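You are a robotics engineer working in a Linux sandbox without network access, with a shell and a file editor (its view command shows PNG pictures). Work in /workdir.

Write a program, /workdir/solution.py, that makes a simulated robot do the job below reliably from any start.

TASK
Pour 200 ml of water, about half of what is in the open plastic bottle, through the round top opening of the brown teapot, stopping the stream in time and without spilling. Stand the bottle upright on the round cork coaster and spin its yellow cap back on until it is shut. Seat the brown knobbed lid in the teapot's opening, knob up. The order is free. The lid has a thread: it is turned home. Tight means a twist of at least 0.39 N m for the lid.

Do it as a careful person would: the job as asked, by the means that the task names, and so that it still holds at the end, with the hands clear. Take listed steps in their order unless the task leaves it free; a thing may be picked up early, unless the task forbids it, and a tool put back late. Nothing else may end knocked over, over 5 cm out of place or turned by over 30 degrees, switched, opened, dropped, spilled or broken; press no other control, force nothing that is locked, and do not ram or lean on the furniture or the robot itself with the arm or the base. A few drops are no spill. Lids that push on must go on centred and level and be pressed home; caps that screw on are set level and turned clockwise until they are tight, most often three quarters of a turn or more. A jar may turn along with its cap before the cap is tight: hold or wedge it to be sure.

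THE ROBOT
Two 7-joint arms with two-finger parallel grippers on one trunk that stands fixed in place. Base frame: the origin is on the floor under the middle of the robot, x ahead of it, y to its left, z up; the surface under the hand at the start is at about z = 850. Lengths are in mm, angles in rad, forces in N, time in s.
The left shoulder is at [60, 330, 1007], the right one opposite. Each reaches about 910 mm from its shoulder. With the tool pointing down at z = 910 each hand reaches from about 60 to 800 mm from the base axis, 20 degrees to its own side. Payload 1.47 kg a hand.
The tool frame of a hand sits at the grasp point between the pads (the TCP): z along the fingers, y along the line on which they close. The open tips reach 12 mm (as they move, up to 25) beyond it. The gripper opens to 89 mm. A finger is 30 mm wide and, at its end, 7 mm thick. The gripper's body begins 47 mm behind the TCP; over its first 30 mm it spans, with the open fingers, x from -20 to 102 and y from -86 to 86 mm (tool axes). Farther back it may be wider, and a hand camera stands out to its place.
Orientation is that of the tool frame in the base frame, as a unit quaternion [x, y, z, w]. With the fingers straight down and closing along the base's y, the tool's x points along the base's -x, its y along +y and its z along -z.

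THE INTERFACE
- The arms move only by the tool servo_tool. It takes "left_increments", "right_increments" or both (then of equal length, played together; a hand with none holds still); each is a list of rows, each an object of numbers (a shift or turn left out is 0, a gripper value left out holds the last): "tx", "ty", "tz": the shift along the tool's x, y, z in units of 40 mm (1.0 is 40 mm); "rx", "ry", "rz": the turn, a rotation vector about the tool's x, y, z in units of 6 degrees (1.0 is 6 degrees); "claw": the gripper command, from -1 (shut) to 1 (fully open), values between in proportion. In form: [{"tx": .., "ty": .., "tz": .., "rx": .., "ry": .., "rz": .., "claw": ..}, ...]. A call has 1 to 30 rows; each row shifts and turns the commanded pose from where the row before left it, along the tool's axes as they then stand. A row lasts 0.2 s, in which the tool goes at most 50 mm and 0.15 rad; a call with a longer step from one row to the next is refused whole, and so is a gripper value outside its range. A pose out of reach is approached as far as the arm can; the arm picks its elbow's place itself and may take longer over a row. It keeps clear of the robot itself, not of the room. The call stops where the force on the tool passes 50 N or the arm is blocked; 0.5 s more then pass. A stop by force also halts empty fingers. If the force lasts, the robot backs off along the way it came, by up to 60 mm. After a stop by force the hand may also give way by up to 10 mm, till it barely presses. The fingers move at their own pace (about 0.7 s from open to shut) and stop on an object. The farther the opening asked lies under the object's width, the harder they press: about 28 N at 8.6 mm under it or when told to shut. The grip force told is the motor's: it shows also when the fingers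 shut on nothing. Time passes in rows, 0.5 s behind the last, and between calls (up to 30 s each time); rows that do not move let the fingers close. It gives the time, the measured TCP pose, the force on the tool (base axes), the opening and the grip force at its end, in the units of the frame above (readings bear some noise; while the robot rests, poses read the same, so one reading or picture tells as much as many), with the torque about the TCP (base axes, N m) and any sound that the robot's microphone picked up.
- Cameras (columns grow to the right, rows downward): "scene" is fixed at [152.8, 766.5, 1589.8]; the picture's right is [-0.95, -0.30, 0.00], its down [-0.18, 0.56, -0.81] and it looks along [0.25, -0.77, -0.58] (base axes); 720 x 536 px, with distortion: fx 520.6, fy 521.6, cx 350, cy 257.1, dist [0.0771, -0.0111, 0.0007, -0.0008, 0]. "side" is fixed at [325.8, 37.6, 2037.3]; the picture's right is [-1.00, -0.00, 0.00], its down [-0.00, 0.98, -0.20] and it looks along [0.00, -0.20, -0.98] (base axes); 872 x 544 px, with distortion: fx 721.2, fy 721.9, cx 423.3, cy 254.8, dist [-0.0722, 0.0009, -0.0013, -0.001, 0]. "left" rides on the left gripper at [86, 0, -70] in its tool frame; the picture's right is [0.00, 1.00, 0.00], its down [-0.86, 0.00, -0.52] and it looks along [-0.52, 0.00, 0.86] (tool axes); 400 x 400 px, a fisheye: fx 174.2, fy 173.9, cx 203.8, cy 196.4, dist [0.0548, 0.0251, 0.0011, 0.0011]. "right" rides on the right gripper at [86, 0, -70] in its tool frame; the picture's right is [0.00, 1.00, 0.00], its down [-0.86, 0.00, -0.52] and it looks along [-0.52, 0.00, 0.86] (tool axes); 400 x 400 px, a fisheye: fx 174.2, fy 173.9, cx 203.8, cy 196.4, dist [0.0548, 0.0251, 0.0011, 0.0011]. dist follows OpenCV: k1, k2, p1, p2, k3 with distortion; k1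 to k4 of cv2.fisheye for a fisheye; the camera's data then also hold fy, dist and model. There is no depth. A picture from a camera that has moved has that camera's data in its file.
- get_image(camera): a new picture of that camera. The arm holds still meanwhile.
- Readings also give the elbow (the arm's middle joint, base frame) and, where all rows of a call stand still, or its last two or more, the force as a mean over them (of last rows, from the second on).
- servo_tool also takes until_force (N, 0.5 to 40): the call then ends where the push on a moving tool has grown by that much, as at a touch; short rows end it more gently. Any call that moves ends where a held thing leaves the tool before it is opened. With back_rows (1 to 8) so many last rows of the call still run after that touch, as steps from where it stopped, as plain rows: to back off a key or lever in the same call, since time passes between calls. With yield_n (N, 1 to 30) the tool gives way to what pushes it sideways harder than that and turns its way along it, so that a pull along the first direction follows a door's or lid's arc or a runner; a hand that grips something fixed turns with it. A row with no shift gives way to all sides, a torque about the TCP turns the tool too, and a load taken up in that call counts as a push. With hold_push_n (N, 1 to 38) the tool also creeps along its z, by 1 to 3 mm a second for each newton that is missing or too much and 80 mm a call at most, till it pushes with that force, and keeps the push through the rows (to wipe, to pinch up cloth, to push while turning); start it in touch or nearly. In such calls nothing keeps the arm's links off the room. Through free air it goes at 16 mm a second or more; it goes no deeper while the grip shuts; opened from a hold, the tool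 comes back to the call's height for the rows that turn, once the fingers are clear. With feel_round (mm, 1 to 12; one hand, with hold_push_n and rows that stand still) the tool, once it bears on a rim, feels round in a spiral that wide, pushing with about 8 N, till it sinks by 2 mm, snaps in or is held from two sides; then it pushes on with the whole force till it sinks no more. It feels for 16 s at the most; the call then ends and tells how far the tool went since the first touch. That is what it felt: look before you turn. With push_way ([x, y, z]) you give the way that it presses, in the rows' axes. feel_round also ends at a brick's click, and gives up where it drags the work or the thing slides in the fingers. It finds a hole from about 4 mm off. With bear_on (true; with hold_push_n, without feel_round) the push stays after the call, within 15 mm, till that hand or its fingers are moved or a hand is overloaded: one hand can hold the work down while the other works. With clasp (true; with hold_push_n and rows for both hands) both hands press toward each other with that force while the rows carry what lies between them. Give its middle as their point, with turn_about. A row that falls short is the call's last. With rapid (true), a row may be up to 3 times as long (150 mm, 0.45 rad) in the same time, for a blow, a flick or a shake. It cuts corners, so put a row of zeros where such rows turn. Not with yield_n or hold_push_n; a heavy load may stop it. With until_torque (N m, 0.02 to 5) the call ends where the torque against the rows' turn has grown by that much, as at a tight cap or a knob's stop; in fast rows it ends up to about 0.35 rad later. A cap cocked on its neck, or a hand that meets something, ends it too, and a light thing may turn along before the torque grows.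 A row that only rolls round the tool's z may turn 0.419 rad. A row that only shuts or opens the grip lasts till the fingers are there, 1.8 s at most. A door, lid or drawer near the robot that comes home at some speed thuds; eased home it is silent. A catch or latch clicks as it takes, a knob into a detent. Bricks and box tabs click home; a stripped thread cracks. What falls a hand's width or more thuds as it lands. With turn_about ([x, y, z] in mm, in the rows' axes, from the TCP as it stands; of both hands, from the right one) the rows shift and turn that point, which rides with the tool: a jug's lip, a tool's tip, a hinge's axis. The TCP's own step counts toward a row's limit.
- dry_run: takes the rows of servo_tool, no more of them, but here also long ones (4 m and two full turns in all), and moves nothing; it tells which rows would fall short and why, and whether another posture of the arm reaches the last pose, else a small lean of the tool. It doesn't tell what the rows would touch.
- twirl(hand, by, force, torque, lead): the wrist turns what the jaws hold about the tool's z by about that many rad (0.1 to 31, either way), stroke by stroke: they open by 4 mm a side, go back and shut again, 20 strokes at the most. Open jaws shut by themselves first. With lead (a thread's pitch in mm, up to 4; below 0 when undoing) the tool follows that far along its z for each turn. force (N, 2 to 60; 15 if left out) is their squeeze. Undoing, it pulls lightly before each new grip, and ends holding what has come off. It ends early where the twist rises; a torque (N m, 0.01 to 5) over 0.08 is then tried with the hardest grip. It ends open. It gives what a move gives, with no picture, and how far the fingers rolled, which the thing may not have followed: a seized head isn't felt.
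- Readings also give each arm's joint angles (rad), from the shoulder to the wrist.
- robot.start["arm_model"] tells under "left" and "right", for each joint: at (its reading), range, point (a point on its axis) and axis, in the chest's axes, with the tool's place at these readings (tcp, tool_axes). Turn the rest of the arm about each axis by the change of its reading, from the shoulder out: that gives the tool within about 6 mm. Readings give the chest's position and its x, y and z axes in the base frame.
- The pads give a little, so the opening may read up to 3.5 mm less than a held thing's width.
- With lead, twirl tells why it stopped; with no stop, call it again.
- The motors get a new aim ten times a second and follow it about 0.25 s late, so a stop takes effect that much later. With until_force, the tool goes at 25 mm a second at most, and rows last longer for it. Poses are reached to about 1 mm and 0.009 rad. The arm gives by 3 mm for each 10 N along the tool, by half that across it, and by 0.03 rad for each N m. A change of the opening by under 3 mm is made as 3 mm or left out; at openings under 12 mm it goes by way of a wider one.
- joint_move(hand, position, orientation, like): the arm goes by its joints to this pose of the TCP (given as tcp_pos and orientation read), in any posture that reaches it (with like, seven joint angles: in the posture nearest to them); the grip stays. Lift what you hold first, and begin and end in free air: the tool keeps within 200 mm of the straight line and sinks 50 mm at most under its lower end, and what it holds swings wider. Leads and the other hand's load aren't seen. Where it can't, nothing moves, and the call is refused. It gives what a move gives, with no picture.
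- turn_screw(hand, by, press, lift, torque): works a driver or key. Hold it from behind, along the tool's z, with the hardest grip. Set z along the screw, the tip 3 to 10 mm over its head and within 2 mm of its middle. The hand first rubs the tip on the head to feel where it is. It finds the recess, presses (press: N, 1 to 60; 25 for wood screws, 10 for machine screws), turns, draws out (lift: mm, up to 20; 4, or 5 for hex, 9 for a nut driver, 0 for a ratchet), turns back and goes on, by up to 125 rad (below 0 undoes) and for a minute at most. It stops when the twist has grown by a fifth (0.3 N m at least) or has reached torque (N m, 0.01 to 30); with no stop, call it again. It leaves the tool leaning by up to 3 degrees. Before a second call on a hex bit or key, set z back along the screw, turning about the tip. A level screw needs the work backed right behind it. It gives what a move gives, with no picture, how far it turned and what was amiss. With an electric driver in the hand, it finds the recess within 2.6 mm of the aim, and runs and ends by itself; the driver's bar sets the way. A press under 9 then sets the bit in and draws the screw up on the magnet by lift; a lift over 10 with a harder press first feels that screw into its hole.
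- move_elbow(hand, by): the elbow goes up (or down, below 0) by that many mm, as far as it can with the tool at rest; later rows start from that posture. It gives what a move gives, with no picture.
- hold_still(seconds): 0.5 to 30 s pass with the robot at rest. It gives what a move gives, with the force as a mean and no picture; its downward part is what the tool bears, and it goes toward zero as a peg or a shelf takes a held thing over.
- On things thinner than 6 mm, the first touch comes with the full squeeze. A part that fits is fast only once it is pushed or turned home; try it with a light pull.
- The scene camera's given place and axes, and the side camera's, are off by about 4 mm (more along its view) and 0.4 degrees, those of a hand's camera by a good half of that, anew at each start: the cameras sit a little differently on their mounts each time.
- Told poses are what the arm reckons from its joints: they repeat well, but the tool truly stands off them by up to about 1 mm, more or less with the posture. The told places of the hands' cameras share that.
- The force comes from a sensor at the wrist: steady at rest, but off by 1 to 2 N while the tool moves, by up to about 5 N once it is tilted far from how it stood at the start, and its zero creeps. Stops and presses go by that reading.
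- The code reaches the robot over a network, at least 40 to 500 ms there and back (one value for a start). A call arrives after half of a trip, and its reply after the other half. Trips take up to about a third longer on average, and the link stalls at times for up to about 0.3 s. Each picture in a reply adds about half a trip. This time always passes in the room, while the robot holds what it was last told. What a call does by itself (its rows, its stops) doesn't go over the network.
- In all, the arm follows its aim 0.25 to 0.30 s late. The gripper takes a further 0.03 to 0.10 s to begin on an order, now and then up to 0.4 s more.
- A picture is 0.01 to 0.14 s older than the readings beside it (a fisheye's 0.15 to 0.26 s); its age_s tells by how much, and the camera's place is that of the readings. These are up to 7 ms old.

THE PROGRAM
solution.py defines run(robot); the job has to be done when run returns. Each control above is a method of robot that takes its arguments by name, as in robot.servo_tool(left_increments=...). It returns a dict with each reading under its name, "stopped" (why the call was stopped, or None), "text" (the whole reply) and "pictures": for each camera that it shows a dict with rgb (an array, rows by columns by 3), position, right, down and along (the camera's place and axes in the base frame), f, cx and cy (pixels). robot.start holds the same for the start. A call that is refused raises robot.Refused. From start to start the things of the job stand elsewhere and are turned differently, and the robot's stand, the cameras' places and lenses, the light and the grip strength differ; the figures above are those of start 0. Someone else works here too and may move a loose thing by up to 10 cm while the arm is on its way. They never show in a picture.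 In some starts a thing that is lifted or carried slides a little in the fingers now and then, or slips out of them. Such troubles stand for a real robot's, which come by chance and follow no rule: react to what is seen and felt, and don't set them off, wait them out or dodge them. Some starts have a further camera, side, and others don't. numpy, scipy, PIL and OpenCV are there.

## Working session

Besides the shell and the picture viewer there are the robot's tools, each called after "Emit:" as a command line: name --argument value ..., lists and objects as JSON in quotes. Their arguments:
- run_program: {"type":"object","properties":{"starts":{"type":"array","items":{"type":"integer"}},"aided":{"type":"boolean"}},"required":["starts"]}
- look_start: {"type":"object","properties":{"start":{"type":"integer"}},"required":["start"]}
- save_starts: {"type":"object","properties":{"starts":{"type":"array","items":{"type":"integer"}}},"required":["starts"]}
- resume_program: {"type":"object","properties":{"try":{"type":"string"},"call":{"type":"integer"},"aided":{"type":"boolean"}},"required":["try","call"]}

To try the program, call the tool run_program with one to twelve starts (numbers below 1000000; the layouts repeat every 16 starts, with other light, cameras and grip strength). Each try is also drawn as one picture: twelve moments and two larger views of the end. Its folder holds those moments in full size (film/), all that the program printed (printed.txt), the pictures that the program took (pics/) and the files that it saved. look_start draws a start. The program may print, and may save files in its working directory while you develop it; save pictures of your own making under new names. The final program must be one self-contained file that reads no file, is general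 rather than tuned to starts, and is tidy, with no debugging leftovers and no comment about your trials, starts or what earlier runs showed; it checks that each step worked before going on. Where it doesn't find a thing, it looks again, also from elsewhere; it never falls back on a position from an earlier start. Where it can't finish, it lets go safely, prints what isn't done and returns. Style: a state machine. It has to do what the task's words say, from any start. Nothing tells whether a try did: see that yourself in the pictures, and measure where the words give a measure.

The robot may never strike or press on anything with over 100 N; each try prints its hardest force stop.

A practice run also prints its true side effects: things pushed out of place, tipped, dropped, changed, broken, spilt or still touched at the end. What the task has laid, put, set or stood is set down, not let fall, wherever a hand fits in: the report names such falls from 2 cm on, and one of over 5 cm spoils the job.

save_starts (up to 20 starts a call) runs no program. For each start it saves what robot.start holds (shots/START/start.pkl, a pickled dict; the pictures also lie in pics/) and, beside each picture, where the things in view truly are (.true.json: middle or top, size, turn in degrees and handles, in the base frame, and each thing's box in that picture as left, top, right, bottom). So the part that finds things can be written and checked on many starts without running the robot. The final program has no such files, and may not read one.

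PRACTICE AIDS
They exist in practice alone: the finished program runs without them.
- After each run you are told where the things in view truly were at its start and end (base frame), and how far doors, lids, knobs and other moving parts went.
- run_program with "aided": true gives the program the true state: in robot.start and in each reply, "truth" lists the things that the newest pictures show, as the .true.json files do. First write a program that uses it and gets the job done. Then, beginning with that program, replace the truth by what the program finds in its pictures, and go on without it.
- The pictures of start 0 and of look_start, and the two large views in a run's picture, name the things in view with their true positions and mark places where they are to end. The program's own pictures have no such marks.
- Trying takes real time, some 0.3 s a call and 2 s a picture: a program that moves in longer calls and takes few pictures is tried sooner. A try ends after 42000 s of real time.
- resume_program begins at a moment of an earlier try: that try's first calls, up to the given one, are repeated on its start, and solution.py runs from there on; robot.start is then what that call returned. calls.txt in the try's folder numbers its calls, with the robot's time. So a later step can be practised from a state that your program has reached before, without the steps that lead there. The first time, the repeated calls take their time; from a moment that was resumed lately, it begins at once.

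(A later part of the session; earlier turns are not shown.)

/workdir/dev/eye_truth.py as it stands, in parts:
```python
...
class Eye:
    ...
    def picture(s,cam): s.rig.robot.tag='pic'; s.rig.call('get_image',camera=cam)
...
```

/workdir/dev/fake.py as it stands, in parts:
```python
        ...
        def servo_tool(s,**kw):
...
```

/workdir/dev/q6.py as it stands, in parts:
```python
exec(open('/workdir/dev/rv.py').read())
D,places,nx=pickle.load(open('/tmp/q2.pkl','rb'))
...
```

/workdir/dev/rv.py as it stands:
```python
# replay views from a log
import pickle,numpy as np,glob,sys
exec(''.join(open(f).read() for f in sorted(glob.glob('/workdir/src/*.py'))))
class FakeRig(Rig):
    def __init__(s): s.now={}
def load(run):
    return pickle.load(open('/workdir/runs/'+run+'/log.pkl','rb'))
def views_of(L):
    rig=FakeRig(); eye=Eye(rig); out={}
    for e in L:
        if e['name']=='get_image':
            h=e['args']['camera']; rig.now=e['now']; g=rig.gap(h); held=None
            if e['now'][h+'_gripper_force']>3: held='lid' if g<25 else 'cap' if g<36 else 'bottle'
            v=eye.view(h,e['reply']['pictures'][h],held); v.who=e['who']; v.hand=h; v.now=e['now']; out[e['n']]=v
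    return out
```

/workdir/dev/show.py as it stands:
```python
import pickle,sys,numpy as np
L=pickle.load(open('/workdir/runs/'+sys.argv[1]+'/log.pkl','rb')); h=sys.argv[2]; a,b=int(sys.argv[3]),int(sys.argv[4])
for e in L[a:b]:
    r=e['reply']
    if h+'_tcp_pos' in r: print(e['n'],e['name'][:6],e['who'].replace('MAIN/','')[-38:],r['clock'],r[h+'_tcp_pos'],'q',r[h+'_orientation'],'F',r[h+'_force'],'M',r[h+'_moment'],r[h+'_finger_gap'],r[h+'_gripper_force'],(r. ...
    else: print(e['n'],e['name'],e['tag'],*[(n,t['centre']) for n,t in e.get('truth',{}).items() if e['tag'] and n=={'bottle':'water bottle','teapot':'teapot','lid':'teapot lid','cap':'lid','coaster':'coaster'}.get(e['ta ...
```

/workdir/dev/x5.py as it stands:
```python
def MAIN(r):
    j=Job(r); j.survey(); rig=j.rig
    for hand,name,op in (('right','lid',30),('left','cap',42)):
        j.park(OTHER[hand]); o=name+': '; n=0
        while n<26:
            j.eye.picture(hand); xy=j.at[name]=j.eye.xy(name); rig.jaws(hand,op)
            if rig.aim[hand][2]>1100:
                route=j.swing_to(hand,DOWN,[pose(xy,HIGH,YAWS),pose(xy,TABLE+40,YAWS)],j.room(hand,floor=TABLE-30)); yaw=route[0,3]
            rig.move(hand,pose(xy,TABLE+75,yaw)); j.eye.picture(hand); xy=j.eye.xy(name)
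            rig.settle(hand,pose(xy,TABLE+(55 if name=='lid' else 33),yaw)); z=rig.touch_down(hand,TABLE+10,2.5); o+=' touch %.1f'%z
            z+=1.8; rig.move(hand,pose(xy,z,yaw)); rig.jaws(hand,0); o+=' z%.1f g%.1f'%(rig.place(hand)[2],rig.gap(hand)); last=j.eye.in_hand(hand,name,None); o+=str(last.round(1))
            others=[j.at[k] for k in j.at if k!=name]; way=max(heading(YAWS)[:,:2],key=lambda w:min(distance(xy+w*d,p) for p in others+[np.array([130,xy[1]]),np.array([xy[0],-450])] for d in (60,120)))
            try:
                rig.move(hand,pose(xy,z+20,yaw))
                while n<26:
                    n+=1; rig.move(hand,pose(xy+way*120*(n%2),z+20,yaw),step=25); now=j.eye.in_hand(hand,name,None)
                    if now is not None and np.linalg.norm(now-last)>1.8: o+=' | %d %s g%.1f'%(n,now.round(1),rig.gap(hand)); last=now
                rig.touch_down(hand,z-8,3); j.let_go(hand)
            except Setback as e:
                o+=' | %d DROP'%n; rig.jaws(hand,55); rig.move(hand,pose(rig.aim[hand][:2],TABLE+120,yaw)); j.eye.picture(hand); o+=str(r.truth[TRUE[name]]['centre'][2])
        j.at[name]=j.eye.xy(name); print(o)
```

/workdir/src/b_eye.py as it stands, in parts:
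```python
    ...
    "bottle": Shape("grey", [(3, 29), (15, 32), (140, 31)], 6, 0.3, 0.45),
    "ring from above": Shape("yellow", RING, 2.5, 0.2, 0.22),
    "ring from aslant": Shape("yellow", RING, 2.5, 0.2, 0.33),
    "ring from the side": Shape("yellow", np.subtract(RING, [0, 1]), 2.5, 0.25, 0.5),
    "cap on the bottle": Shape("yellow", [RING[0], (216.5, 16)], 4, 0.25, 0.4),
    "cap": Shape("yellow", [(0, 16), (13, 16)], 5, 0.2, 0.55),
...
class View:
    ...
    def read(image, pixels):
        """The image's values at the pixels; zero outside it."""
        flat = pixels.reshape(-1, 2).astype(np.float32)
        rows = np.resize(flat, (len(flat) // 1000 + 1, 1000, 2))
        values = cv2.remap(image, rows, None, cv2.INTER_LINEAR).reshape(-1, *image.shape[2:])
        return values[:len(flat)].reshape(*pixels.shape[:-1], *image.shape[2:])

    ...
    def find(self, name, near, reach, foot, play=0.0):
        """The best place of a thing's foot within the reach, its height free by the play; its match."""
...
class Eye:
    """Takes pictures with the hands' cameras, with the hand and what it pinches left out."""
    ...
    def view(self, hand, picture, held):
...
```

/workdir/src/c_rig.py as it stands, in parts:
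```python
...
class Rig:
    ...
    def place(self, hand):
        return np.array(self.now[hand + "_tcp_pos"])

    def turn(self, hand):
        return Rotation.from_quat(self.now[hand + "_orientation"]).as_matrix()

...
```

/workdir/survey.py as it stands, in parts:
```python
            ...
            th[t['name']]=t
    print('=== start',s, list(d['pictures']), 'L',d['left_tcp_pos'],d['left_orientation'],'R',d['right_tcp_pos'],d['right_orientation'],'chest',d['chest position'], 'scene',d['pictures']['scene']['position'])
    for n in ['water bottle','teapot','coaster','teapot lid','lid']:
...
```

```bash
cd /workdir && python3 dev/show.py 018_start2 right 156 178 | cut -c1-250; echo;  python3 dev/show.py 018_start2 left 214 300 | grep -E "set_cap|turn_cap/work" | cut -c1-250; python3 dev/show.py 018_start7 right 24 32 | cut -c1-250
```

```text
156 servo_ take_lid/pinch/grip/jaws 201.8 [206.2, -102.8, 898.0] q [0.708, -0.706, 0.002, -0.001] F [0.3, 0.1, 0.9] M [-0.03, 0.05, 0.01] 19.5 28.3  
157 servo_ take_lid/pinch/move 203.0 [205.7, -103.4, 912.0] q [0.708, -0.707, -0.002, 0.002] F [-0.2, 0.4, -0.8] M [-0.05, -0.03, 0.01] 19.5 28.1  
158 servo_ seat_lid/hold_over/rise/move 204.2 [206.6, -103.5, 961.2] q [0.708, -0.707, 0.002, -0.001] F [0.2, 0.2, -0.8] M [-0.04, 0.02, 0.0] 19.5 28.0  
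159 servo_ seat_lid/hold_over/rise/move 206.5 [206.9, -104.2, 1190.4] q [-0.707, 0.708, 0.003, 0.0] F [0.3, 0.4, -0.6] M [-0.06, 0.03, 0.0] 19.5 27.5  
160 servo_ seat_lid/hold_over/move 209.0 [406.6, -136.2, 1101.8] q [0.818, -0.575, 0.001, -0.003] F [-0.2, 0.2, -0.8] M [-0.02, -0.02, 0.0] 19.5 27.8  
161 servo_ seat_lid/hold_over/centre_on/move 210.2 [406.0, -136.8, 1061.9] q [0.821, -0.572, -0.001, 0.003] F [0.1, 0.3, -0.4] M [-0.05, 0.02, 0.01] 19.5 27.4  
162 get_image 
163 servo_ seat_lid/hold_over/centre_on/move 216.6 [444.1, -239.7, 1061.7] q [0.573, 0.82, 0.001, 0.001] F [0.1, 0.3, -0.8] M [-0.04, 0.01, 0.01] 19.5 27.7  
164 get_image 
165 servo_ seat_lid/hold_over/move 217.9 [425.0, -188.1, 1037.0] q [0.573, 0.82, 0.0, 0.001] F [0.1, 0.2, -0.7] M [-0.02, 0.0, 0.0] 19.2 27.8  
166 servo_ seat_lid/hold_over/settle/move 218.9 [424.6, -189.2, 1027.5] q [0.576, 0.817, 0.0, 0.0] F [0.1, 0.4, -0.5] M [-0.06, 0.02, 0.0] 19.2 27.5  
167 get_image 
168 servo_ seat_lid/touch_down 222.8 [425.5, -189.6, 1008.0] q [0.573, 0.82, 0.0, 0.0] F [0.0, 0.1, 0.4] M [-0.03, 0.01, 0.0] 19.2 27.7 stopped in row 16 (right hand): the force on the tool changed by as mu 
169 servo_ seat_lid/check_lid/jaws 223.9 [425.4, -189.6, 1007.9] q [0.573, 0.82, 0.0, 0.0] F [0.0, 0.3, 0.3] M [-0.04, 0.0, 0.0] 29.9 0.0  
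170 servo_ seat_lid/check_lid/touch_down 225.8 [425.4, -189.7, 1003.8] q [0.573, 0.82, -0.001, -0.001] F [-0.5, 0.2, 1.1] M [-0.06, -0.01, 0.0] 30.4 0.2 stopped in row 7 (right hand): the force on the tool changed by as muc 
171 servo_ seat_lid/check_lid/move 226.8 [425.5, -189.7, 1006.5] q [0.573, 0.82, 0.0, 0.0] F [0.0, 0.3, 0.2] M [-0.04, 0.0, 0.0] 29.9 0.1  
172 twirl seat_lid/work 230.7 [424.8, -189.1, 1007.1] q [0.708, 0.706, 0.001, 0.0] F [-1.7, 2.2, 1.5] M [-0.03, 0.01, 0.02] 19.2 28.1 the force on the tool passed its limit at 59 N (the readings are from  
173 servo_ seat_lid/check_lid/jaws 231.7 [425.7, -189.8, 1006.5] q [0.708, 0.706, 0.002, -0.001] F [0.0, 0.3, 0.1] M [-0.04, 0.0, 0.01] 29.9 0.0  
174 servo_ seat_lid/check_lid/touch_down 233.4 [424.8, -188.8, 1004.4] q [0.708, 0.706, -0.002, 0.002] F [-0.2, 0.3, 0.4] M [-0.05, 0.02, 0.01] 29.9 0.2 stopped in row 6 (right hand): the force on the tool changed by as muc 
175 servo_ seat_lid/check_lid/move 234.4 [424.8, -189.2, 1007.0] q [0.708, 0.707, 0.002, -0.001] F [0.2, 0.3, -0.1] M [-0.04, 0.02, 0.01] 29.9 0.1  
176 servo_ seat_lid/let_go/jaws 235.4 [424.8, -189.1, 1007.0] q [0.708, 0.707, 0.002, -0.001] F [0.1, 0.2, 0.0] M [-0.03, 0.02, 0.0] 60.1 0.1  
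177 servo_ seat_lid/let_go/move 237.1 [424.5, -188.4, 1043.4] q [0.708, 0.706, -0.002, 0.002] F [-0.1, 0.4, -0.3] M [-0.05, -0.01, -0.01] 60.1 0.0  

214 servo_ set_cap/hold_over/centre_on/move 293.8 [346.0, 451.2, 1140.0] q [-0.675, 0.738, 0.0, -0.001] F [0.5, 0.6, -0.1] M [-0.09, 0.07, -0.01] 31.2 28.1  
216 servo_ set_cap/hold_over/centre_on/move 300.2 [344.2, 421.3, 1139.9] q [0.735, 0.678, 0.001, -0.001] F [0.9, 0.5, 0.0] M [-0.07, 0.16, -0.01] 31.2 27.9  
218 servo_ set_cap/hold_over/move 301.4 [350.9, 440.1, 1115.6] q [0.736, 0.677, -0.002, 0.003] F [0.3, 0.6, 0.1] M [-0.08, 0.04, -0.01] 31.2 27.9  
219 servo_ set_cap/hold_over/settle/move 302.4 [351.2, 440.9, 1104.3] q [0.739, 0.674, 0.002, 0.0] F [0.4, 0.5, -0.2] M [-0.07, 0.07, 0.0] 31.2 27.7  
220 servo_ set_cap/hold_over/settle/move 303.2 [351.1, 439.6, 1105.4] q [0.739, 0.674, 0.002, 0.0] F [0.3, 0.3, -0.3] M [-0.05, 0.05, -0.01] 31.2 27.9  
221 servo_ set_cap/hold_over/settle/move 304.0 [350.8, 440.3, 1104.9] q [0.735, 0.678, -0.004, -0.001] F [0.6, 0.8, -0.1] M [-0.12, 0.1, -0.01] 31.2 28.0  
222 servo_ set_cap/hold_over/settle/move 304.8 [350.7, 440.3, 1104.4] q [0.738, 0.675, 0.002, -0.001] F [0.4, 0.5, -0.3] M [-0.07, 0.07, -0.01] 31.2 27.7  
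223 servo_ set_cap/touch_down 307.7 [350.9, 440.1, 1094.1] q [0.738, 0.675, 0.002, -0.001] F [0.6, 0.5, 0.1] M [-0.1, 0.13, -0.01] 31.2 27.9 stopped in row 12 (left hand): the force on the tool changed by as muc 
224 servo_ set_cap/work 324.9 [355.7, 438.7, 1094.5] q [0.737, 0.676, 0.001, 0.001] F [-2.0, 3.3, 8.0] M [0.01, 0.33, -0.03] 31.2 28.1  
276 servo_ set_cap/hold_over/move 409.8 [350.4, 425.5, 1180.5] q [0.538, 0.843, -0.001, 0.001] F [0.3, 0.5, 0.0] M [-0.08, 0.05, -0.02] 31.2 28.1  
277 servo_ set_cap/hold_over/centre_on/move 411.0 [351.3, 424.7, 1139.7] q [0.538, 0.843, -0.001, 0.001] F [0.2, 0.6, -0.3] M [-0.09, 0.04, -0.01] 31.2 28.0  
279 servo_ set_cap/hold_over/centre_on/move 417.4 [339.1, 454.0, 1140.1] q [0.844, -0.537, -0.002, 0.001] F [0.5, 0.1, -0.3] M [-0.03, 0.08, -0.02] 31.2 27.8  
281 servo_ set_cap/hold_over/move 418.6 [345.0, 439.3, 1115.2] q [0.844, -0.536, -0.001, 0.0] F [0.4, 0.3, -0.1] M [-0.07, 0.06, -0.02] 31.2 27.5  
282 servo_ set_cap/hold_over/settle/move 419.7 [344.5, 440.0, 1105.0] q [0.842, -0.539, 0.001, 0.0] F [0.4, 0.4, -0.2] M [-0.07, 0.07, 0.0] 31.2 28.3  
283 servo_ set_cap/touch_down 422.3 [345.7, 439.2, 1094.8] q [0.844, -0.536, -0.001, -0.001] F [0.2, 0.6, 0.6] M [-0.09, 0.04, -0.01] 31.2 27.8 stopped in row 11 (left hand): the force on the tool changed by as muc 
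284 servo_ set_cap/work 429.1 [344.4, 442.9, 1088.9] q [0.844, -0.536, -0.001, 0.002] F [0.8, 0.1, 0.2] M [-0.03, 0.04, -0.02] 31.2 27.5 stopped in row 3 (left hand): it sank and bears again, or is held from 
285 servo_ set_cap/jaws 430.1 [344.3, 442.9, 1088.9] q [0.844, -0.536, -0.001, 0.002] F [0.2, 0.5, -0.2] M [-0.07, 0.03, -0.02] 40.3 0.0  
286 servo_ set_cap/settle/move 431.2 [344.3, 442.9, 1088.9] q [0.844, -0.536, -0.001, 0.002] F [0.3, 0.5, -0.2] M [-0.07, 0.05, -0.02] 40.3 0.1  
287 servo_ set_cap/settle/move 432.0 [344.7, 442.9, 1090.0] q [0.844, -0.536, 0.0, -0.004] F [0.2, 0.4, -0.2] M [-0.06, 0.03, -0.01] 40.3 0.0  
288 servo_ set_cap/settle/move 432.8 [344.7, 443.1, 1090.0] q [0.844, -0.536, -0.001, 0.002] F [0.2, 0.4, -0.2] M [-0.06, 0.03, -0.02] 40.3 0.0  
289 twirl turn_cap/work 460.9 [345.6, 442.6, 1087.5] q [-0.678, 0.735, 0.0, -0.002] F [-0.2, 0.4, 0.1] M [-0.07, -0.01, -0.01] 47.6 0.0 the twist at the wrist rose to the torque asked for 
24 servo_ take_bottle/grasp_bottle/move 42.3 [346.6, 95.0, 955.1] q [0.596, 0.461, 0.521, -0.4] F [0.3, 0.5, 0.4] M [-0.08, 0.01, 0.01] 88.9 0.0  
25 servo_ take_bottle/grasp_bottle/grip/jaws 44.2 [346.8, 94.6, 955.4] q [0.597, 0.46, 0.521, -0.401] F [-1.9, 0.6, 1.6] M [-0.11, 0.11, -0.01] 56.9 12.0  
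26 servo_ take_bottle/move 45.7 [347.1, 95.6, 966.2] q [0.596, 0.462, 0.521, -0.4] F [0.2, 0.7, -3.9] M [-0.08, 0.0, -0.02] 56.9 11.8  
27 servo_ take_bottle/move 47.2 [347.4, 95.6, 1040.1] q [0.6, 0.459, 0.521, -0.398] F [0.0, 0.9, -0.1] M [-0.02, -0.01, -0.06] 52.3 0.1 stopped in row 5 (right hand): the held thing left the tool; the comma 
28 servo_ recover/let_go/jaws 48.6 [347.5, 95.5, 1040.0] q [0.6, 0.459, 0.521, -0.397] F [-0.1, 0.8, 0.1] M [-0.04, -0.01, -0.06] 88.9 0.2  
29 servo_ recover/let_go/move 50.5 [328.1, 28.1, 1039.9] q [0.6, 0.459, 0.521, -0.398] F [0.2, 0.8, 0.1] M [-0.05, 0.0, -0.02] 88.9 0.1  
30 servo_ recover/rise/move 51.7 [330.2, 27.7, 1065.9] q [0.6, 0.459, 0.521, -0.398] F [0.2, 0.2, 0.4] M [-0.06, 0.0, 0.0] 88.9 0.1  
31 servo_ recover/rise/move 53.4 [329.2, 27.8, 1190.5] q [0.6, 0.459, 0.521, -0.398] F [0.2, 1.0, 0.5] M [-0.11, 0.02, -0.03] 88.9 0.1  
```

View /workdir/v/a.png

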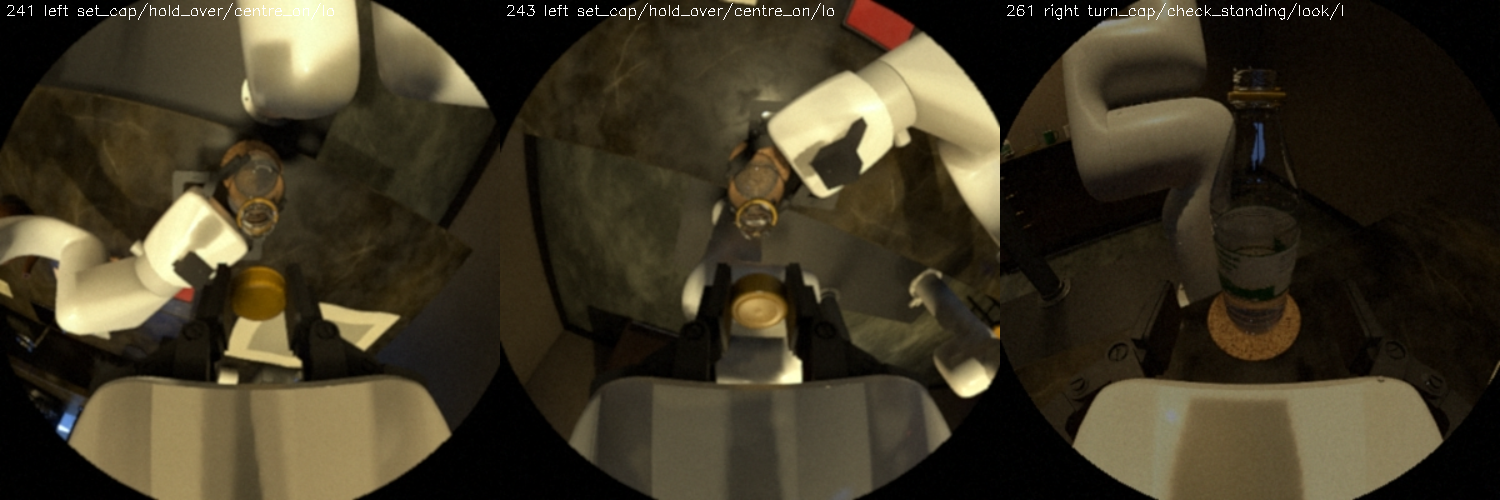

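```bash
cd /workdir && cat > dev/q7.py <<'E'
exec(open('/workdir/dev/rv.py').read())
ims=[]
for run in ['016_start0']+['018_start%d'%s for s in range(1,9)]:
    L=load(run); rig=FakeRig(); eye=Eye(rig); o=[]
    for e in L:
        if 'set_cap/touch_down' in e['who']: o.append('touch %.1f'%e['reply']['left_tcp_pos'][2])
        if e['name']=='twirl' and e['args']['hand']=='left': o.append('neck %s'%e['reply']['left_tcp_pos'])
        if e['name']!='get_image': continue
        h=e['args']['camera']; rig.now=e['now']; v=eye.view(h,e['reply']['pictures'][h],None)
        if h=='left' and ('set_cap' in e['who'] or ('take_cap/pinch' in e['who'] and rig.place(h)[2]<880)):
            t=rig.place(h); p,m=v.find('cap',t[:2],20,t[2]-26); d=(p-t)@rig.turn(h); p2,m2=v.find('cap',t[:2],15,t[2]-26,20); d2=(p2-t)@rig.turn(h)
            o.append('%s %.2f (%s %.2f)'%(d[:2].round(1),m,d2.round(1),m2))
            if 'set_cap' in e['who'] and run[-1] in '247':
                im=cv2.resize(v.picture['rgb'][120:290,130:280],None,fx=2.5,fy=2.5,interpolation=cv2.INTER_CUBIC); cv2.putText(im,run[4:]+' %d'%e['n'],(5,15),0,.5,(255,255,255)); ims.append(im)
    print(run,' | '.join(o))
    print('     ',[l.split('ring from above')[1].strip() for l in open('runs/'+run+'/fits.txt') if 'set_cap' in l],[l.split('cap on the bottle')[1].strip() for l in open('runs/'+run+'/fits.txt') if 'cap on the' in l])
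cv2.imwrite('v/a.png',np.vstack([np.hstack(ims[i:i+4]) for i in (0,4)])[...,::-1])
E
OMP_NUM_THREADS=1 python3 dev/q7.py
```

```text
016_start0 [-3.5 -0.5] 0.92 ([-1.3 -0.5 23.8] 0.93) | [-1.5 -3.9] 0.80 ([-11.3   4.8  36.1] 0.88) | [-5.3 -0.5] 0.70 ([-13.4  -4.3  36.4] 0.75) | touch 1094.7 | neck [373.3, 269.2, 1087.4]
      ['[371.8, 265.3, 856.0] 0.54 2.0', '[370.7, 269.7, 856.0] 0.35 6.4'] ['[370.8, 257.5, 857.0] 0.92 10.0']
018_start1 [ 0.7 -0.1] 0.95 ([-7.9  0.2 34.1] 0.96) | [-0.1 -8. ] 0.83 ([-13.2  -4.8  40.4] 0.88) | [-0.7 -7.7] 0.77 ([-11.9  -5.1  37.9] 0.83) | touch 1088.7 | neck [231.4, 344.0, 1088.1]
      ['[232.1, 342.4, 856.0] 0.61 1.3', '[227.6, 346.0, 856.0] 0.41 7.0'] ['[236.6, 341.2, 853.0] 0.9 7.4']
018_start2 [-0.3  0.4] 0.93 ([-5.   0.  30.1] 0.93) | [-2.9 -3.5] 0.75 ([-14.6  -4.7  40.7] 0.85) | [-6.4  2.7] 0.62 ([-14.7   5.9  35.6] 0.71) | touch 1094.1 | [ 0.1 -0.4] 0.90 ([-3.7 -0.8 31. ] 0.91) | [2.1 0.9] 0.66 ([-14.3  -3.9  42.6] 0.72) | [2.5 7.9] 0.77 ([-8.2  4.3 38.2] 0.84) | touch 1094.8 | neck [345.6, 442.6, 1087.5]
      ['[345.3, 438.5, 856.0] 0.48 2.3', '[356.7, 442.1, 856.0] 0.28 13.0', '[344.5, 439.6, 856.0] 0.32 0.8', '[345.7, 439.8, 856.0] 0.49 0.9'] ['[346.6, 432.9, 856.2] 0.92 6.9']
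018_start3 [4.1 1. ] 0.93 ([-0.9  1.3 31.9] 0.94) | [6.  1.2] 0.74 ([-12.7   3.2  44.5] 0.86) | [ 4.2 -1.4] 0.64 ([-13.7   3.1  44.1] 0.79) | touch 1095.0 | neck [321.2, 379.1, 1087.9]
      ['[318.8, 374.5, 856.0] 0.51 3.5', '[323.1, 380.1, 856.0] 0.43 6.5'] ['[323.4, 369.3, 853.0] 0.86 8.4']
018_start4 [0.3 3.4] 0.95 ([-5.4  2.8 31.3] 0.96) | [-1.1  7.9] 0.88 ([-12.7   5.   38.5] 0.91) | [-4.5  8.1] 0.61 ([-5.6  7.3 28.5] 0.62) | touch 1095.1 | neck [298.0, 413.6, 1086.8]
      ['[295.0, 409.9, 856.0] 0.51 4.8', '[300.9, 415.3, 856.0] 0.46 3.4'] ['[297.2, 407.8, 857.2] 0.92 4.8']
018_start5 [-3.5  1. ] 0.86 ([-13.8   1.9  37.5] 0.90) | [ 4.  -1.3] 0.70 ([-14.8  -4.2  43.2] 0.79) | [ 4.1 -1.2] 0.83 ([-10.2  -4.4  40.4] 0.87) | touch 1095.0 | neck [281.2, 195.8, 1087.5]
      ['[279.3, 194.4, 856.0] 0.41 2.5', '[281.5, 192.3, 856.0] 0.48 5.6'] ['[277.9, 195.6, 857.5] 0.92 3.4']
018_start6 [3.7 1. ] 0.87 ([-0.4  1.3 30.7] 0.88) | [4.5 1.2] 0.83 ([-13.7   3.1  45.1] 0.90) | [5.6 9.1] 0.73 ([-7.8  1.9 46. ] 0.85) | touch 1089.0 | neck [254.3, 238.9, 1087.3]
      ['[256.0, 238.1, 856.0] 0.43 3.2', '[251.7, 243.1, 856.0] 0.49 3.5'] ['[258.8, 231.1, 859.0] 0.9 10.7']
018_start7 [4.6 2.4] 0.95 ([-0.4  3.1 32.2] 0.96) | [-1.3  7.9] 0.93 ([-9.6  5.8 35.3] 0.95) | [-7.8  2.6] 0.69 ([-17.8   4.3  34.3] 0.72) | touch 1080.9 | neck [197.5, 341.4, 1090.2]
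      ['[192.0, 341.0, 856.0] 0.47 5.9', '[202.8, 340.2, 856.0] 0.52 5.0'] ['[183.4, 350.6, 853.0] 0.46 17.2']
018_start8 [-0.6  2.1] 0.79 ([-11.2   3.1  38.2] 0.85) | [ 4.6 -1.3] 0.73 ([-11.8  -2.3  42.9] 0.79) | [ 5.1 -1.9] 0.74 ([-10.2  -2.7  45.1] 0.90) | touch 1089.0 | neck [391.1, 100.6, 1088.0]
      ['[390.5, 104.4, 856.0] 0.57 1.5', '[389.8, 98.1, 856.0] 0.53 7.3'] ['[391.4, 97.8, 855.8] 0.92 3.7']
```

View /workdir/v/a.png

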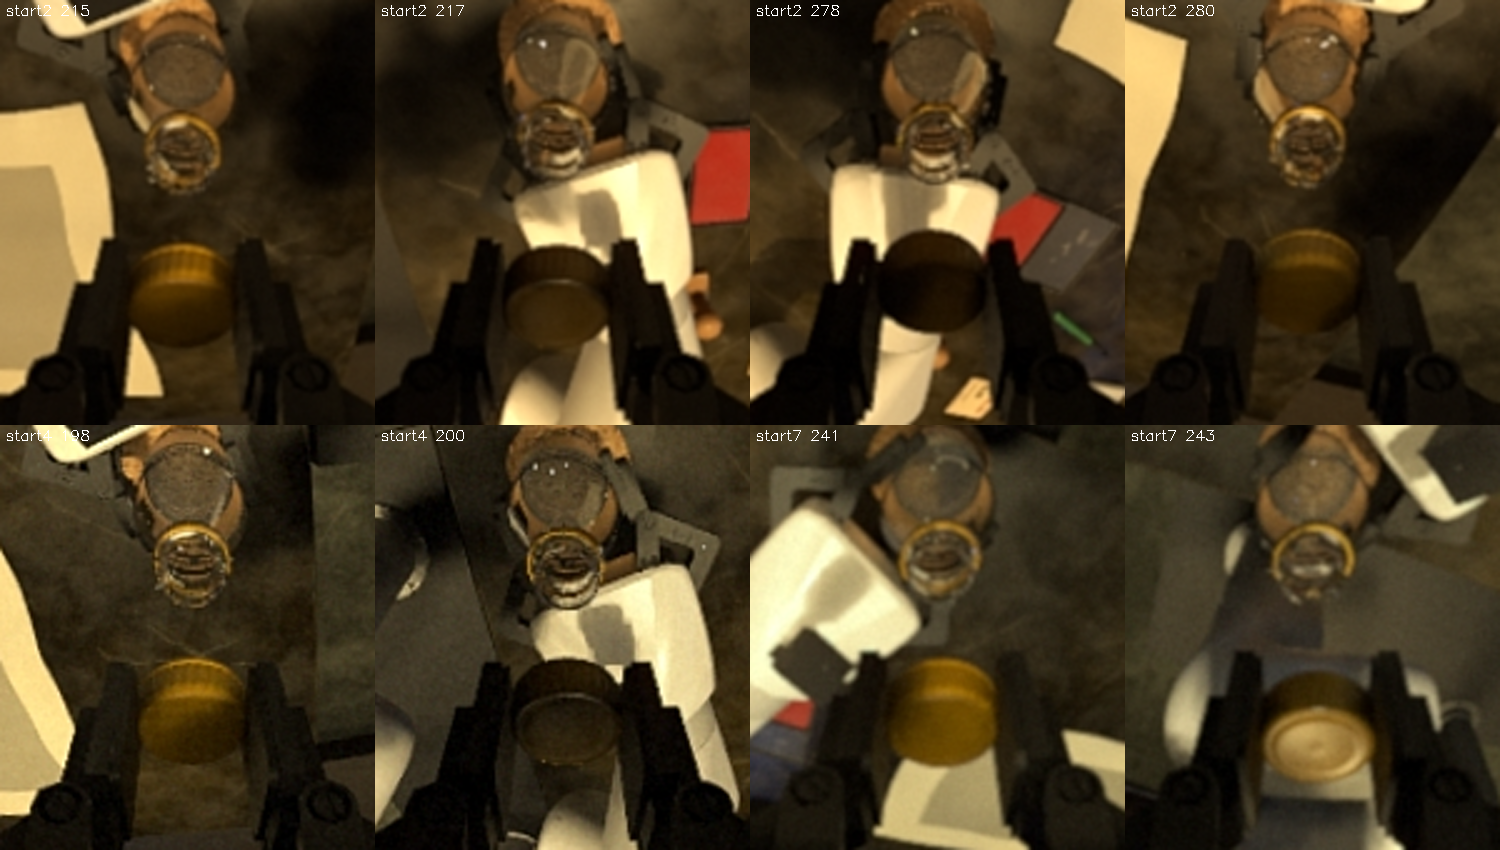

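```bash
cd /workdir && for s in 1 6 8; do python3 dev/show.py 018_start$s left 190 230 | grep -E "set_cap/(touch|cap_is)" | cut -c1-170; done; sed -n 165,175p runs/018_start2/calls.txt; python3 - <<'E'
import pickle
L=pickle.load(open('runs/018_start2/log.pkl','rb')); print(L[172]['reply']['text'][-900:]); print(L[171]['reply']['right_joint angles'])
E
for s in 1 3 4 5 6 7 8; do python3 dev/show.py 018_start$s right 130 230 | grep -E "seat_lid/(touch|work|check_lid/touch)" | cut -c1-160; echo; done
cat > solution.py <<'E'
def p(t,r): print(t,r['clock'],r['right_tcp_pos'],r['right_force'],r['right_moment'],r['right_finger_gap'],r['right_gripper_force'],r.get('stopped'),r.get('heard'),r.get('fingers rolled'))
def run(robot):
    for i in range(4):
        p('twirl',robot.twirl(hand='right',by=9.42,force=12,torque=.5))
        p('open',robot.servo_tool(right_increments=[{'claw':2*30/89-1}]))
E
```

```text
204 servo_ set_cap/touch_down 322.7 [230.5, 344.0, 1088.7] q [0.502, 0.865, -0.001, 0.002] F [-0.6, -0.3, 0.1] M [0.06, 0.05, 0.02] 31.1 27.5 stopped in row 14 (left hand
205 servo_ set_cap/cap_is_caught 323.7 [233.5, 345.5, 1088.8] q [0.503, 0.864, -0.006, 0.0] F [-4.6, -4.3, 1.6] M [-0.12, 0.32, -0.03] 31.1 28.5  
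206 servo_ set_cap/cap_is_caught 324.8 [228.0, 343.0, 1088.7] q [0.498, 0.867, 0.004, 0.001] F [2.3, 1.0, -0.5] M [0.08, -0.11, 0.03] 31.1 27.7  
207 servo_ set_cap/cap_is_caught 325.6 [229.7, 343.8, 1088.9] q [0.502, 0.865, 0.002, 0.001] F [0.3, -0.5, -0.4] M [-0.06, 0.1, 0.03] 31.1 27.7  
200 servo_ set_cap/touch_down 330.7 [254.3, 239.8, 1089.0] q [0.422, 0.907, 0.001, 0.0] F [-0.4, 0.1, -0.1] M [-0.03, -0.03, -0.01] 31.6 26.3 stopped in row 14 (left hand
201 servo_ set_cap/cap_is_caught 331.9 [256.8, 242.0, 1089.1] q [0.422, 0.907, -0.005, -0.001] F [-4.5, -4.4, 0.5] M [-0.23, 0.23, -0.03] 31.6 26.5  
202 servo_ set_cap/cap_is_caught 333.0 [252.0, 238.6, 1089.3] q [0.422, 0.907, 0.006, 0.003] F [1.4, 0.9, -0.1] M [-0.07, -0.11, 0.0] 31.6 27.3  
203 servo_ set_cap/cap_is_caught 333.9 [254.2, 239.3, 1089.0] q [0.422, 0.907, 0.003, -0.001] F [0.5, 0.9, 1.7] M [0.03, -0.16, -0.02] 31.6 27.0  
201 servo_ set_cap/touch_down 333.9 [390.4, 101.4, 1089.0] q [-0.643, 0.766, -0.002, -0.001] F [0.0, 0.6, 0.7] M [-0.03, -0.03, 0.0] 31.2 27.9 stopped in row 15 (left han
202 servo_ set_cap/cap_is_caught 335.0 [386.6, 102.5, 1089.0] q [-0.644, 0.765, -0.004, 0.002] F [4.0, -0.9, -0.8] M [-0.14, -0.3, 0.0] 31.2 27.2  
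203 servo_ set_cap/cap_is_caught 336.1 [393.1, 100.4, 1089.4] q [-0.643, 0.766, 0.004, -0.005] F [-2.3, 0.4, 1.3] M [-0.1, -0.02, 0.01] 31.2 28.4  
204 servo_ set_cap/cap_is_caught 337.1 [391.1, 100.4, 1089.3] q [-0.643, 0.766, 0.001, 0.001] F [-2.7, -0.4, 1.6] M [-0.1, 0.16, 0.01] 31.2 27.8  
165 217.9 s servo_tool
166 218.9 s servo_tool
167 219.0 s get_image
168 222.8 s servo_tool
169 223.9 s servo_tool
170 225.8 s servo_tool
171 226.8 s servo_tool
172 230.7 s twirl
173 231.7 s servo_tool
174 233.4 s servo_tool
175 234.4 s servo_tool
1, 520.1, 1290.0]
left_orientation: [0.866, 0.5, 0.001, 0.0]
left_force: [0.4, 0.4, 0.3]
left_moment: [-0.07, 0.05, 0.0]
left_finger_gap: 88.9
left_gripper_force: 0.0
left_joint angles: [0.283, -0.506, -0.534, 1.407, -0.302, 2.157, 0.682]
left_elbow: [-31.2, 384.0, 1284.9]
right_tcp_pos: [424.8, -189.1, 1007.1]
right_orientation: [0.708, 0.706, 0.001, 0.0]
right_force: [-1.7, 2.2, 1.5]
right_moment: [-0.03, 0.01, 0.02]
right_finger_gap: 19.2
right_gripper_force: 28.1
right_joint angles: [-0.03, -0.311, 0.353, 2.222, 0.115, 1.211, -1.3]
right_elbow: [18.0, -311.0, 1301.1]
chest position: [-0.2, 0.0, 1006.8]
chest axes: [[1.0, 0.0, 0.0001], [0.0, 1.0, -0.0001], [-0.0001, 0.0001, 1.0]]
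stops so far: 1, the hardest at 59 N
stopped: the force on the tool passed its limit at 59 N (the readings are from after the stop); the commanded pose is now the measured one
fingers rolled: 0.349
strokes: 1
[0.012, -0.302, 0.316, 2.22, 0.099, 1.211, -1.641]
149 servo_ seat_lid/touch_down 203.5 [512.5, -204.3, 1007.5] q [-0.706, 0.708, 0.0, 0.001] F [0.0, 0.6, -0.1] M [-0.1, -0.03, 0.01] 19.6 28.0 stopped in row 17 
151 servo_ seat_lid/check_lid/touch_down 206.3 [512.4, -204.3, 1004.6] q [-0.706, 0.708, 0.0, 0.001] F [-0.3, 0.5, 0.3] M [-0.08, -0.02, 0.01] 29.6 0.1 stopped 
153 twirl seat_lid/work 243.8 [511.1, -203.1, 1008.1] q [-0.706, 0.708, 0.001, -0.002] F [-0.3, 0.2, -0.2] M [-0.03, -0.04, 0.01] 30.0 0.1  
155 servo_ seat_lid/check_lid/touch_down 246.4 [511.5, -203.2, 1004.6] q [-0.706, 0.708, 0.001, -0.002] F [-0.5, 0.2, 0.6] M [-0.07, -0.01, 0.01] 30.3 0.1 stopp

177 servo_ seat_lid/touch_down 224.8 [535.0, -227.3, 1007.4] q [0.985, -0.173, 0.0, 0.001] F [0.0, -0.2, 0.3] M [0.0, 0.03, -0.04] 19.6 26.9 stopped in row 17 (
179 servo_ seat_lid/check_lid/touch_down 227.4 [535.1, -227.3, 1004.6] q [0.985, -0.173, 0.0, 0.001] F [-0.2, -0.4, 0.7] M [0.04, 0.02, -0.03] 29.6 0.0 stopped 
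181 twirl seat_lid/work 266.0 [535.5, -228.2, 1009.4] q [0.984, -0.176, 0.003, -0.006] F [0.2, -0.2, -0.1] M [0.02, 0.02, -0.03] 30.4 0.0  
183 servo_ seat_lid/check_lid/touch_down 268.6 [535.3, -227.6, 1004.8] q [0.984, -0.176, 0.001, 0.001] F [0.3, -0.4, 0.6] M [0.02, 0.01, -0.02] 30.4 0.4 stopped

154 servo_ seat_lid/touch_down 227.0 [509.5, -212.6, 1018.6] q [0.818, 0.576, -0.003, 0.0] F [-0.5, 0.2, 0.4] M [-0.07, -0.07, 0.0] 19.8 27.9 stopped in row 9 (
156 servo_ seat_lid/check_lid/touch_down 231.3 [509.6, -213.4, 1005.0] q [0.818, 0.576, 0.001, -0.004] F [-0.1, 0.3, 0.3] M [-0.05, 0.0, 0.0] 29.6 0.4 stopped i
158 twirl seat_lid/work 262.4 [509.4, -212.3, 1010.1] q [-0.571, 0.821, -0.002, -0.002] F [-0.4, 0.1, -0.4] M [-0.04, -0.06, 0.0] 29.3 0.1  
160 servo_ seat_lid/check_lid/touch_down 265.4 [509.3, -212.4, 1004.6] q [-0.571, 0.821, -0.001, -0.003] F [-0.5, 0.1, 0.1] M [-0.05, -0.04, 0.01] 29.3 0.4 stop

150 servo_ seat_lid/touch_down 234.1 [622.5, -328.8, 1007.5] q [0.766, 0.643, -0.001, 0.0] F [0.9, 0.5, 2.3] M [-0.1, -0.11, 0.0] 19.5 27.5 stopped in row 17 (r
152 servo_ seat_lid/check_lid/touch_down 237.5 [622.3, -328.8, 1004.8] q [0.766, 0.643, -0.001, 0.0] F [0.4, 0.2, 1.3] M [-0.04, 0.03, 0.02] 30.4 0.2 stopped in
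154 twirl seat_lid/work 268.8 [622.1, -327.1, 1008.5] q [-0.643, 0.766, -0.003, 0.003] F [-0.2, -0.1, 0.2] M [0.01, -0.02, 0.02] 30.1 0.0  
156 servo_ seat_lid/check_lid/touch_down 271.9 [622.1, -327.4, 1004.4] q [-0.643, 0.766, -0.002, 0.003] F [-0.3, 0.1, 0.6] M [-0.04, 0.03, 0.01] 30.4 0.4 stoppe

151 servo_ seat_lid/touch_down 218.1 [683.0, -235.1, 1007.3] q [0.643, 0.766, 0.0, 0.002] F [-0.1, 0.3, -0.1] M [-0.02, 0.01, 0.0] 19.5 26.9 stopped in row 18 (
153 servo_ seat_lid/check_lid/touch_down 221.1 [682.9, -235.1, 1004.5] q [0.643, 0.766, 0.0, 0.002] F [0.0, 0.4, 0.2] M [-0.05, -0.01, 0.0] 30.4 0.0 stopped in 
155 twirl seat_lid/work 251.4 [681.6, -234.9, 1007.9] q [0.764, -0.645, -0.002, -0.003] F [-0.1, 0.2, -0.3] M [-0.03, -0.02, -0.01] 29.1 0.0  
157 servo_ seat_lid/check_lid/touch_down 254.4 [681.4, -234.7, 1004.7] q [0.764, -0.645, -0.002, -0.002] F [-0.1, 0.1, 0.4] M [-0.03, 0.02, 0.0] 29.1 0.2 stoppe

197 servo_ seat_lid/touch_down 291.2 [470.5, -183.5, 1006.9] q [0.255, 0.967, 0.002, 0.0] F [0.1, 0.0, -0.1] M [0.0, -0.01, -0.01] 19.5 27.9 stopped in row 17 (
199 servo_ seat_lid/check_lid/touch_down 294.1 [470.6, -183.5, 1004.2] q [0.256, 0.967, 0.001, 0.0] F [0.3, 0.4, 0.2] M [-0.1, 0.07, 0.0] 30.4 0.6 stopped in ro
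201 twirl seat_lid/work 324.4 [470.3, -183.4, 1008.5] q [0.966, -0.258, 0.001, 0.003] F [0.3, 0.5, -0.1] M [-0.08, 0.06, 0.0] 29.2 0.1  
203 servo_ seat_lid/check_lid/touch_down 327.3 [471.0, -183.2, 1004.5] q [0.966, -0.258, 0.001, -0.001] F [0.2, 0.3, 0.1] M [-0.06, 0.05, 0.0] 29.2 0.1 stopped 

152 servo_ seat_lid/touch_down 221.6 [648.1, -315.3, 1007.2] q [0.574, 0.819, 0.001, 0.0] F [0.8, 0.3, 0.5] M [-0.01, 0.0, -0.02] 19.5 27.9 stopped in row 17 (r
154 servo_ seat_lid/check_lid/touch_down 224.8 [648.1, -315.4, 1004.7] q [0.574, 0.819, 0.002, 0.0] F [-0.5, 0.1, 0.7] M [-0.03, -0.02, -0.02] 29.7 0.1 stopped 
156 twirl seat_lid/work 255.4 [647.9, -315.5, 1008.1] q [0.816, -0.578, -0.002, -0.004] F [-0.2, 0.2, 0.1] M [-0.03, -0.02, -0.03] 29.7 0.2  
158 servo_ seat_lid/check_lid/touch_down 258.0 [648.4, -315.3, 1005.2] q [0.816, -0.579, 0.001, -0.001] F [-0.1, 0.2, 0.7] M [-0.03, -0.01, -0.02] 29.7 0.1 stop
```

Emit:
resume_program --try "018_start2" --call 171 --aided true

```text
start 2: the program ran to its end; ended at 341 s after 8 calls; force stops 1, the hardest at 59 N; side effects: none; picture: runs/019_start2/film.png
truly, at the start (base frame, mm): water bottle middle [256.0, 122.0, 956.0], turned -62.0 degrees; teapot middle [421.0, -190.0, 909.0], turned 13.0 degrees; coaster middle [346.0, 436.0, 853.0], turned 30.0 degrees; teapot lid middle [201.0, -32.0, 870.0], turned 174.0 degrees; rubber stamp middle [480.0, 150.0, 889.0], turned -80.0 degrees; lid middle [280.0, 0.0, 856.0], turned -90.0 degrees; ink pad middle [530.0, 300.0, 858.0], turned -90.0 degrees
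truly, at the end (base frame, mm): water bottle middle [344.0, 438.0, 962.0], turned -131.0 degrees; teapot middle [422.0, -186.0, 909.0], turned -1.0 degrees; coaster middle [346.0, 436.0, 853.0], turned 30.0 degrees; teapot lid middle [425.0, -184.0, 979.0], turned 165.0 degrees; stapled receipt bundle middle [341.0, -380.0, 865.0], turned -95.0 degrees; lid middle [280.0, 0.0, 856.0], turned -90.0 degrees; back blue clip middle [450.0, -451.0, 905.0], turned to 160.0 degrees (shut 0.0, open 160.0); clear plastic box middle [338.0, -447.0, 891.0], turned -92.0 degrees; voucher card middle [618.0, 0.0, 850.0], turned -87.0 degrees; front blue clip middle [226.0, -443.0, 905.0], turned to 160.0 degrees (shut 0.0, open 160.0); rubber stamp middle [480.0, 150.0, 889.0], turned -80.0 degrees; binder clip middle [600.0, 120.0, 858.0], turned -60.0 degrees; calculator middle [750.0, 60.0, 860.0], turned -82.0 degrees
truly, parts that move: back blue clip turns from 0 (shut) to 160 (open) degrees: 160 at the start, 160 to 160 on the way, 160 at the end; front blue clip turns from 0 (shut) to 160 (open) degrees: 160 at the start, 160 to 160 on the way, 160 at the end; printer feed button slides from 0 (shut) to 3 (open) mm: -0 at the start, -0 to -0 on the way, -0 at the end
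twirl 230.7 [424.9, -189.2, 1007.1] [-1.7, 2.2, 1.5] [-0.03, 0.01, 0.02] 19.2 27.9 the force on the tool passed its limit at 59 N (the readings are from after the stop); the commanded pose is now the measured one None 0.349
open 231.7 [425.7, -189.7, 1006.6] [0.0, 0.3, 0.1] [-0.04, 0.0, 0.01] 29.9 0.1 None None None
twirl 261.9 [426.6, -187.8, 1009.7] [0.1, 0.6, 0.0] [-0.07, 0.02, 0.0] 29.1 0.0 None None 9.425
open 262.7 [426.6, -187.8, 1009.7] [0.2, 0.5, 0.0] [-0.07, 0.03, 0.0] 29.1 0.0 None None None
twirl 300.4 [426.0, -186.6, 1009.6] [0.1, 0.5, -0.3] [-0.07, 0.01, 0.0] 29.1 0.0 None None 9.425
open 301.3 [426.0, -186.6, 1009.6] [0.1, 0.4, -0.3] [-0.06, 0.01, 0.0] 29.1 0.1 None None None
twirl 339.9 [425.7, -186.2, 1010.8] [0.5, 0.1, -0.1] [-0.02, 0.08, 0.01] 29.1 0.1 None None 9.425
open 340.7 [425.6, -186.2, 1010.8] [0.3, 0.2, -0.2] [-0.02, 0.05, 0.0] 29.1 0.1 None None None
```

```bash
cd /workdir && cat > solution.py <<'E'
def p(t,r): print(t,r['clock'],r['right_tcp_pos'],r['right_force'],r['right_moment'],r['right_finger_gap'],r['right_gripper_force'],(r.get('stopped') or '')[:50],r.get('heard'),r.get('fingers rolled'))
def where(robot):
    r=robot.get_image(camera='right'); print('   ',[(t['name'],t['centre'],t.get('yaw'),t.get('size')) for t in r['truth'] if 'teapot' in t['name']])
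def run(robot):
    where(robot)
    p('shut',robot.servo_tool(right_increments=[{'claw':-1}])); where(robot)
    p('wait',robot.hold_still(seconds=2))
    for i in range(10):
        p('turn',robot.servo_tool(right_increments=[{'rz':.5}]*2))
        if i%3==2: where(robot)
E
```

```text
(no output)
```

Emit:
resume_program --try "018_start2" --call 171 --aided true

```text
start 2: the program ran to its end; ended at 241 s after 17 calls; force stops 1, the hardest at 50 N; side effects: teapot lid is still touched; picture: runs/020_start2/film.png
truly, at the start (base frame, mm): water bottle middle [256.0, 122.0, 956.0], turned -62.0 degrees; teapot middle [421.0, -190.0, 909.0], turned 13.0 degrees; coaster middle [346.0, 436.0, 853.0], turned 30.0 degrees; teapot lid middle [201.0, -32.0, 870.0], turned 174.0 degrees; rubber stamp middle [480.0, 150.0, 889.0], turned -80.0 degrees; lid middle [280.0, 0.0, 856.0], turned -90.0 degrees; ink pad middle [530.0, 300.0, 858.0], turned -90.0 degrees
truly, at the end (base frame, mm): water bottle middle [344.0, 438.0, 962.0], turned -131.0 degrees; teapot middle [422.0, -191.0, 909.0], turned 14.0 degrees; coaster middle [346.0, 436.0, 853.0], turned 30.0 degrees; teapot lid middle [424.0, -190.0, 980.0], turned -52.0 degrees; stapled receipt bundle middle [341.0, -380.0, 865.0], turned -95.0 degrees; lid middle [280.0, 0.0, 856.0], turned -90.0 degrees; back blue clip middle [450.0, -451.0, 905.0], turned to 160.0 degrees (shut 0.0, open 160.0); clear plastic box middle [338.0, -447.0, 891.0], turned -92.0 degrees; voucher card middle [618.0, 0.0, 850.0], turned -87.0 degrees; front blue clip middle [226.0, -443.0, 905.0], turned to 160.0 degrees (shut 0.0, open 160.0); rubber stamp middle [480.0, 150.0, 889.0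], turned -80.0 degrees; binder clip middle [600.0, 120.0, 858.0], turned -60.0 degrees; calculator middle [750.0, 60.0, 860.0], turned -82.0 degrees
truly, parts that move: back blue clip turns from 0 (shut) to 160 (open) degrees: 160 at the start, 160 to 160 on the way, 160 at the end; front blue clip turns from 0 (shut) to 160 (open) degrees: 160 at the start, 160 to 160 on the way, 160 at the end
    [('teapot', [421.0, -190.0, 909.0], 13.0, [253.0, 140.0, 119.0]), ('teapot lid', [425.0, -190.0, 979.0], 7.0, [86.0, 86.0, 40.0])]
shut 227.9 [425.5, -189.5, 1006.8] [0.1, 0.3, 1.0] [-0.01, 0.01, -0.02] 19.2 27.8  None None
    [('teapot', [421.0, -190.0, 909.0], 13.0, [253.0, 140.0, 119.0]), ('teapot lid', [425.0, -190.0, 979.0], 8.0, [86.0, 86.0, 40.0])]
wait 230.6 [425.4, -189.5, 1006.8] [0.3, 0.6, 1.0] [-0.05, -0.05, 0.02] 19.2 27.7  None None
turn 231.6 [425.2, -189.5, 1006.8] [0.0, 0.6, 0.5] [-0.02, 0.02, -0.01] 19.2 28.5  None None
turn 232.6 [425.3, -189.5, 1006.8] [0.1, 0.5, 0.3] [-0.06, 0.03, -0.01] 19.2 28.0  None None
turn 233.6 [425.1, -189.2, 1006.8] [-0.9, 0.5, 0.3] [-0.06, -0.03, 0.0] 19.2 27.7  None None
    [('teapot', [422.0, -190.0, 909.0], 13.0, [253.0, 140.0, 119.0]), ('teapot lid', [425.0, -189.0, 979.0], -11.0, [86.0, 86.0, 40.0])]
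turn 234.7 [425.0, -189.4, 1006.8] [0.1, 0.4, 0.1] [-0.03, -0.02, -0.01] 19.2 28.0  None None
turn 235.7 [424.9, -189.4, 1006.7] [0.2, 0.5, 0.1] [-0.05, 0.02, 0.0] 19.2 28.0  None None
turn 236.8 [424.8, -189.2, 1006.8] [0.0, 0.3, 0.2] [-0.04, 0.0, -0.01] 19.2 28.2 stopped in row 2 (right hand): the force on the to None None
    [('teapot', [422.0, -191.0, 909.0], 14.0, [253.0, 140.0, 119.0]), ('teapot lid', [425.0, -190.0, 979.0], -28.0, [86.0, 86.0, 40.0])]
turn 237.9 [424.9, -189.2, 1006.8] [0.1, 0.4, 0.0] [-0.05, 0.01, 0.0] 19.2 27.4  None None
turn 238.9 [424.8, -189.1, 1007.2] [0.1, 0.4, 0.1] [-0.05, 0.02, 0.01] 19.2 27.6  None None
turn 239.9 [424.8, -189.0, 1006.7] [-0.1, 0.2, 0.1] [-0.02, -0.01, 0.0] 19.2 28.1  None None
    [('teapot', [422.0, -191.0, 909.0], 14.0, [253.0, 140.0, 119.0]), ('teapot lid', [424.0, -189.0, 979.0], -46.0, [86.0, 86.0, 40.0])]
turn 241.0 [424.8, -189.2, 1007.3] [0.0, 0.5, 0.0] [-0.06, 0.01, 0.0] 19.2 28.5  None None
```

```bash
cd /workdir && cat > solution.py <<'E'
def p(t,r): print(t,r['clock'],r['right_tcp_pos'],r['right_force'],r['right_finger_gap'],(r.get('stopped') or '')[:80])
def run(robot):
    def sweep(t):
        p(t+' shut',robot.servo_tool(right_increments=[{'claw':-1}]))
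        for i in range(6):
            p(t,robot.servo_tool(right_increments=[{'rz':.8*(-1)**i}]*10))
    sweep('low')
    robot.servo_tool(right_increments=[{'claw':2*30/89-1}]); robot.servo_tool(right_increments=[{'tz':-3/40}])
    sweep('high')
    robot.servo_tool(right_increments=[{'tz':-1.5/40}])
    sweep('lifted')
E
```

```text
(no output)
```

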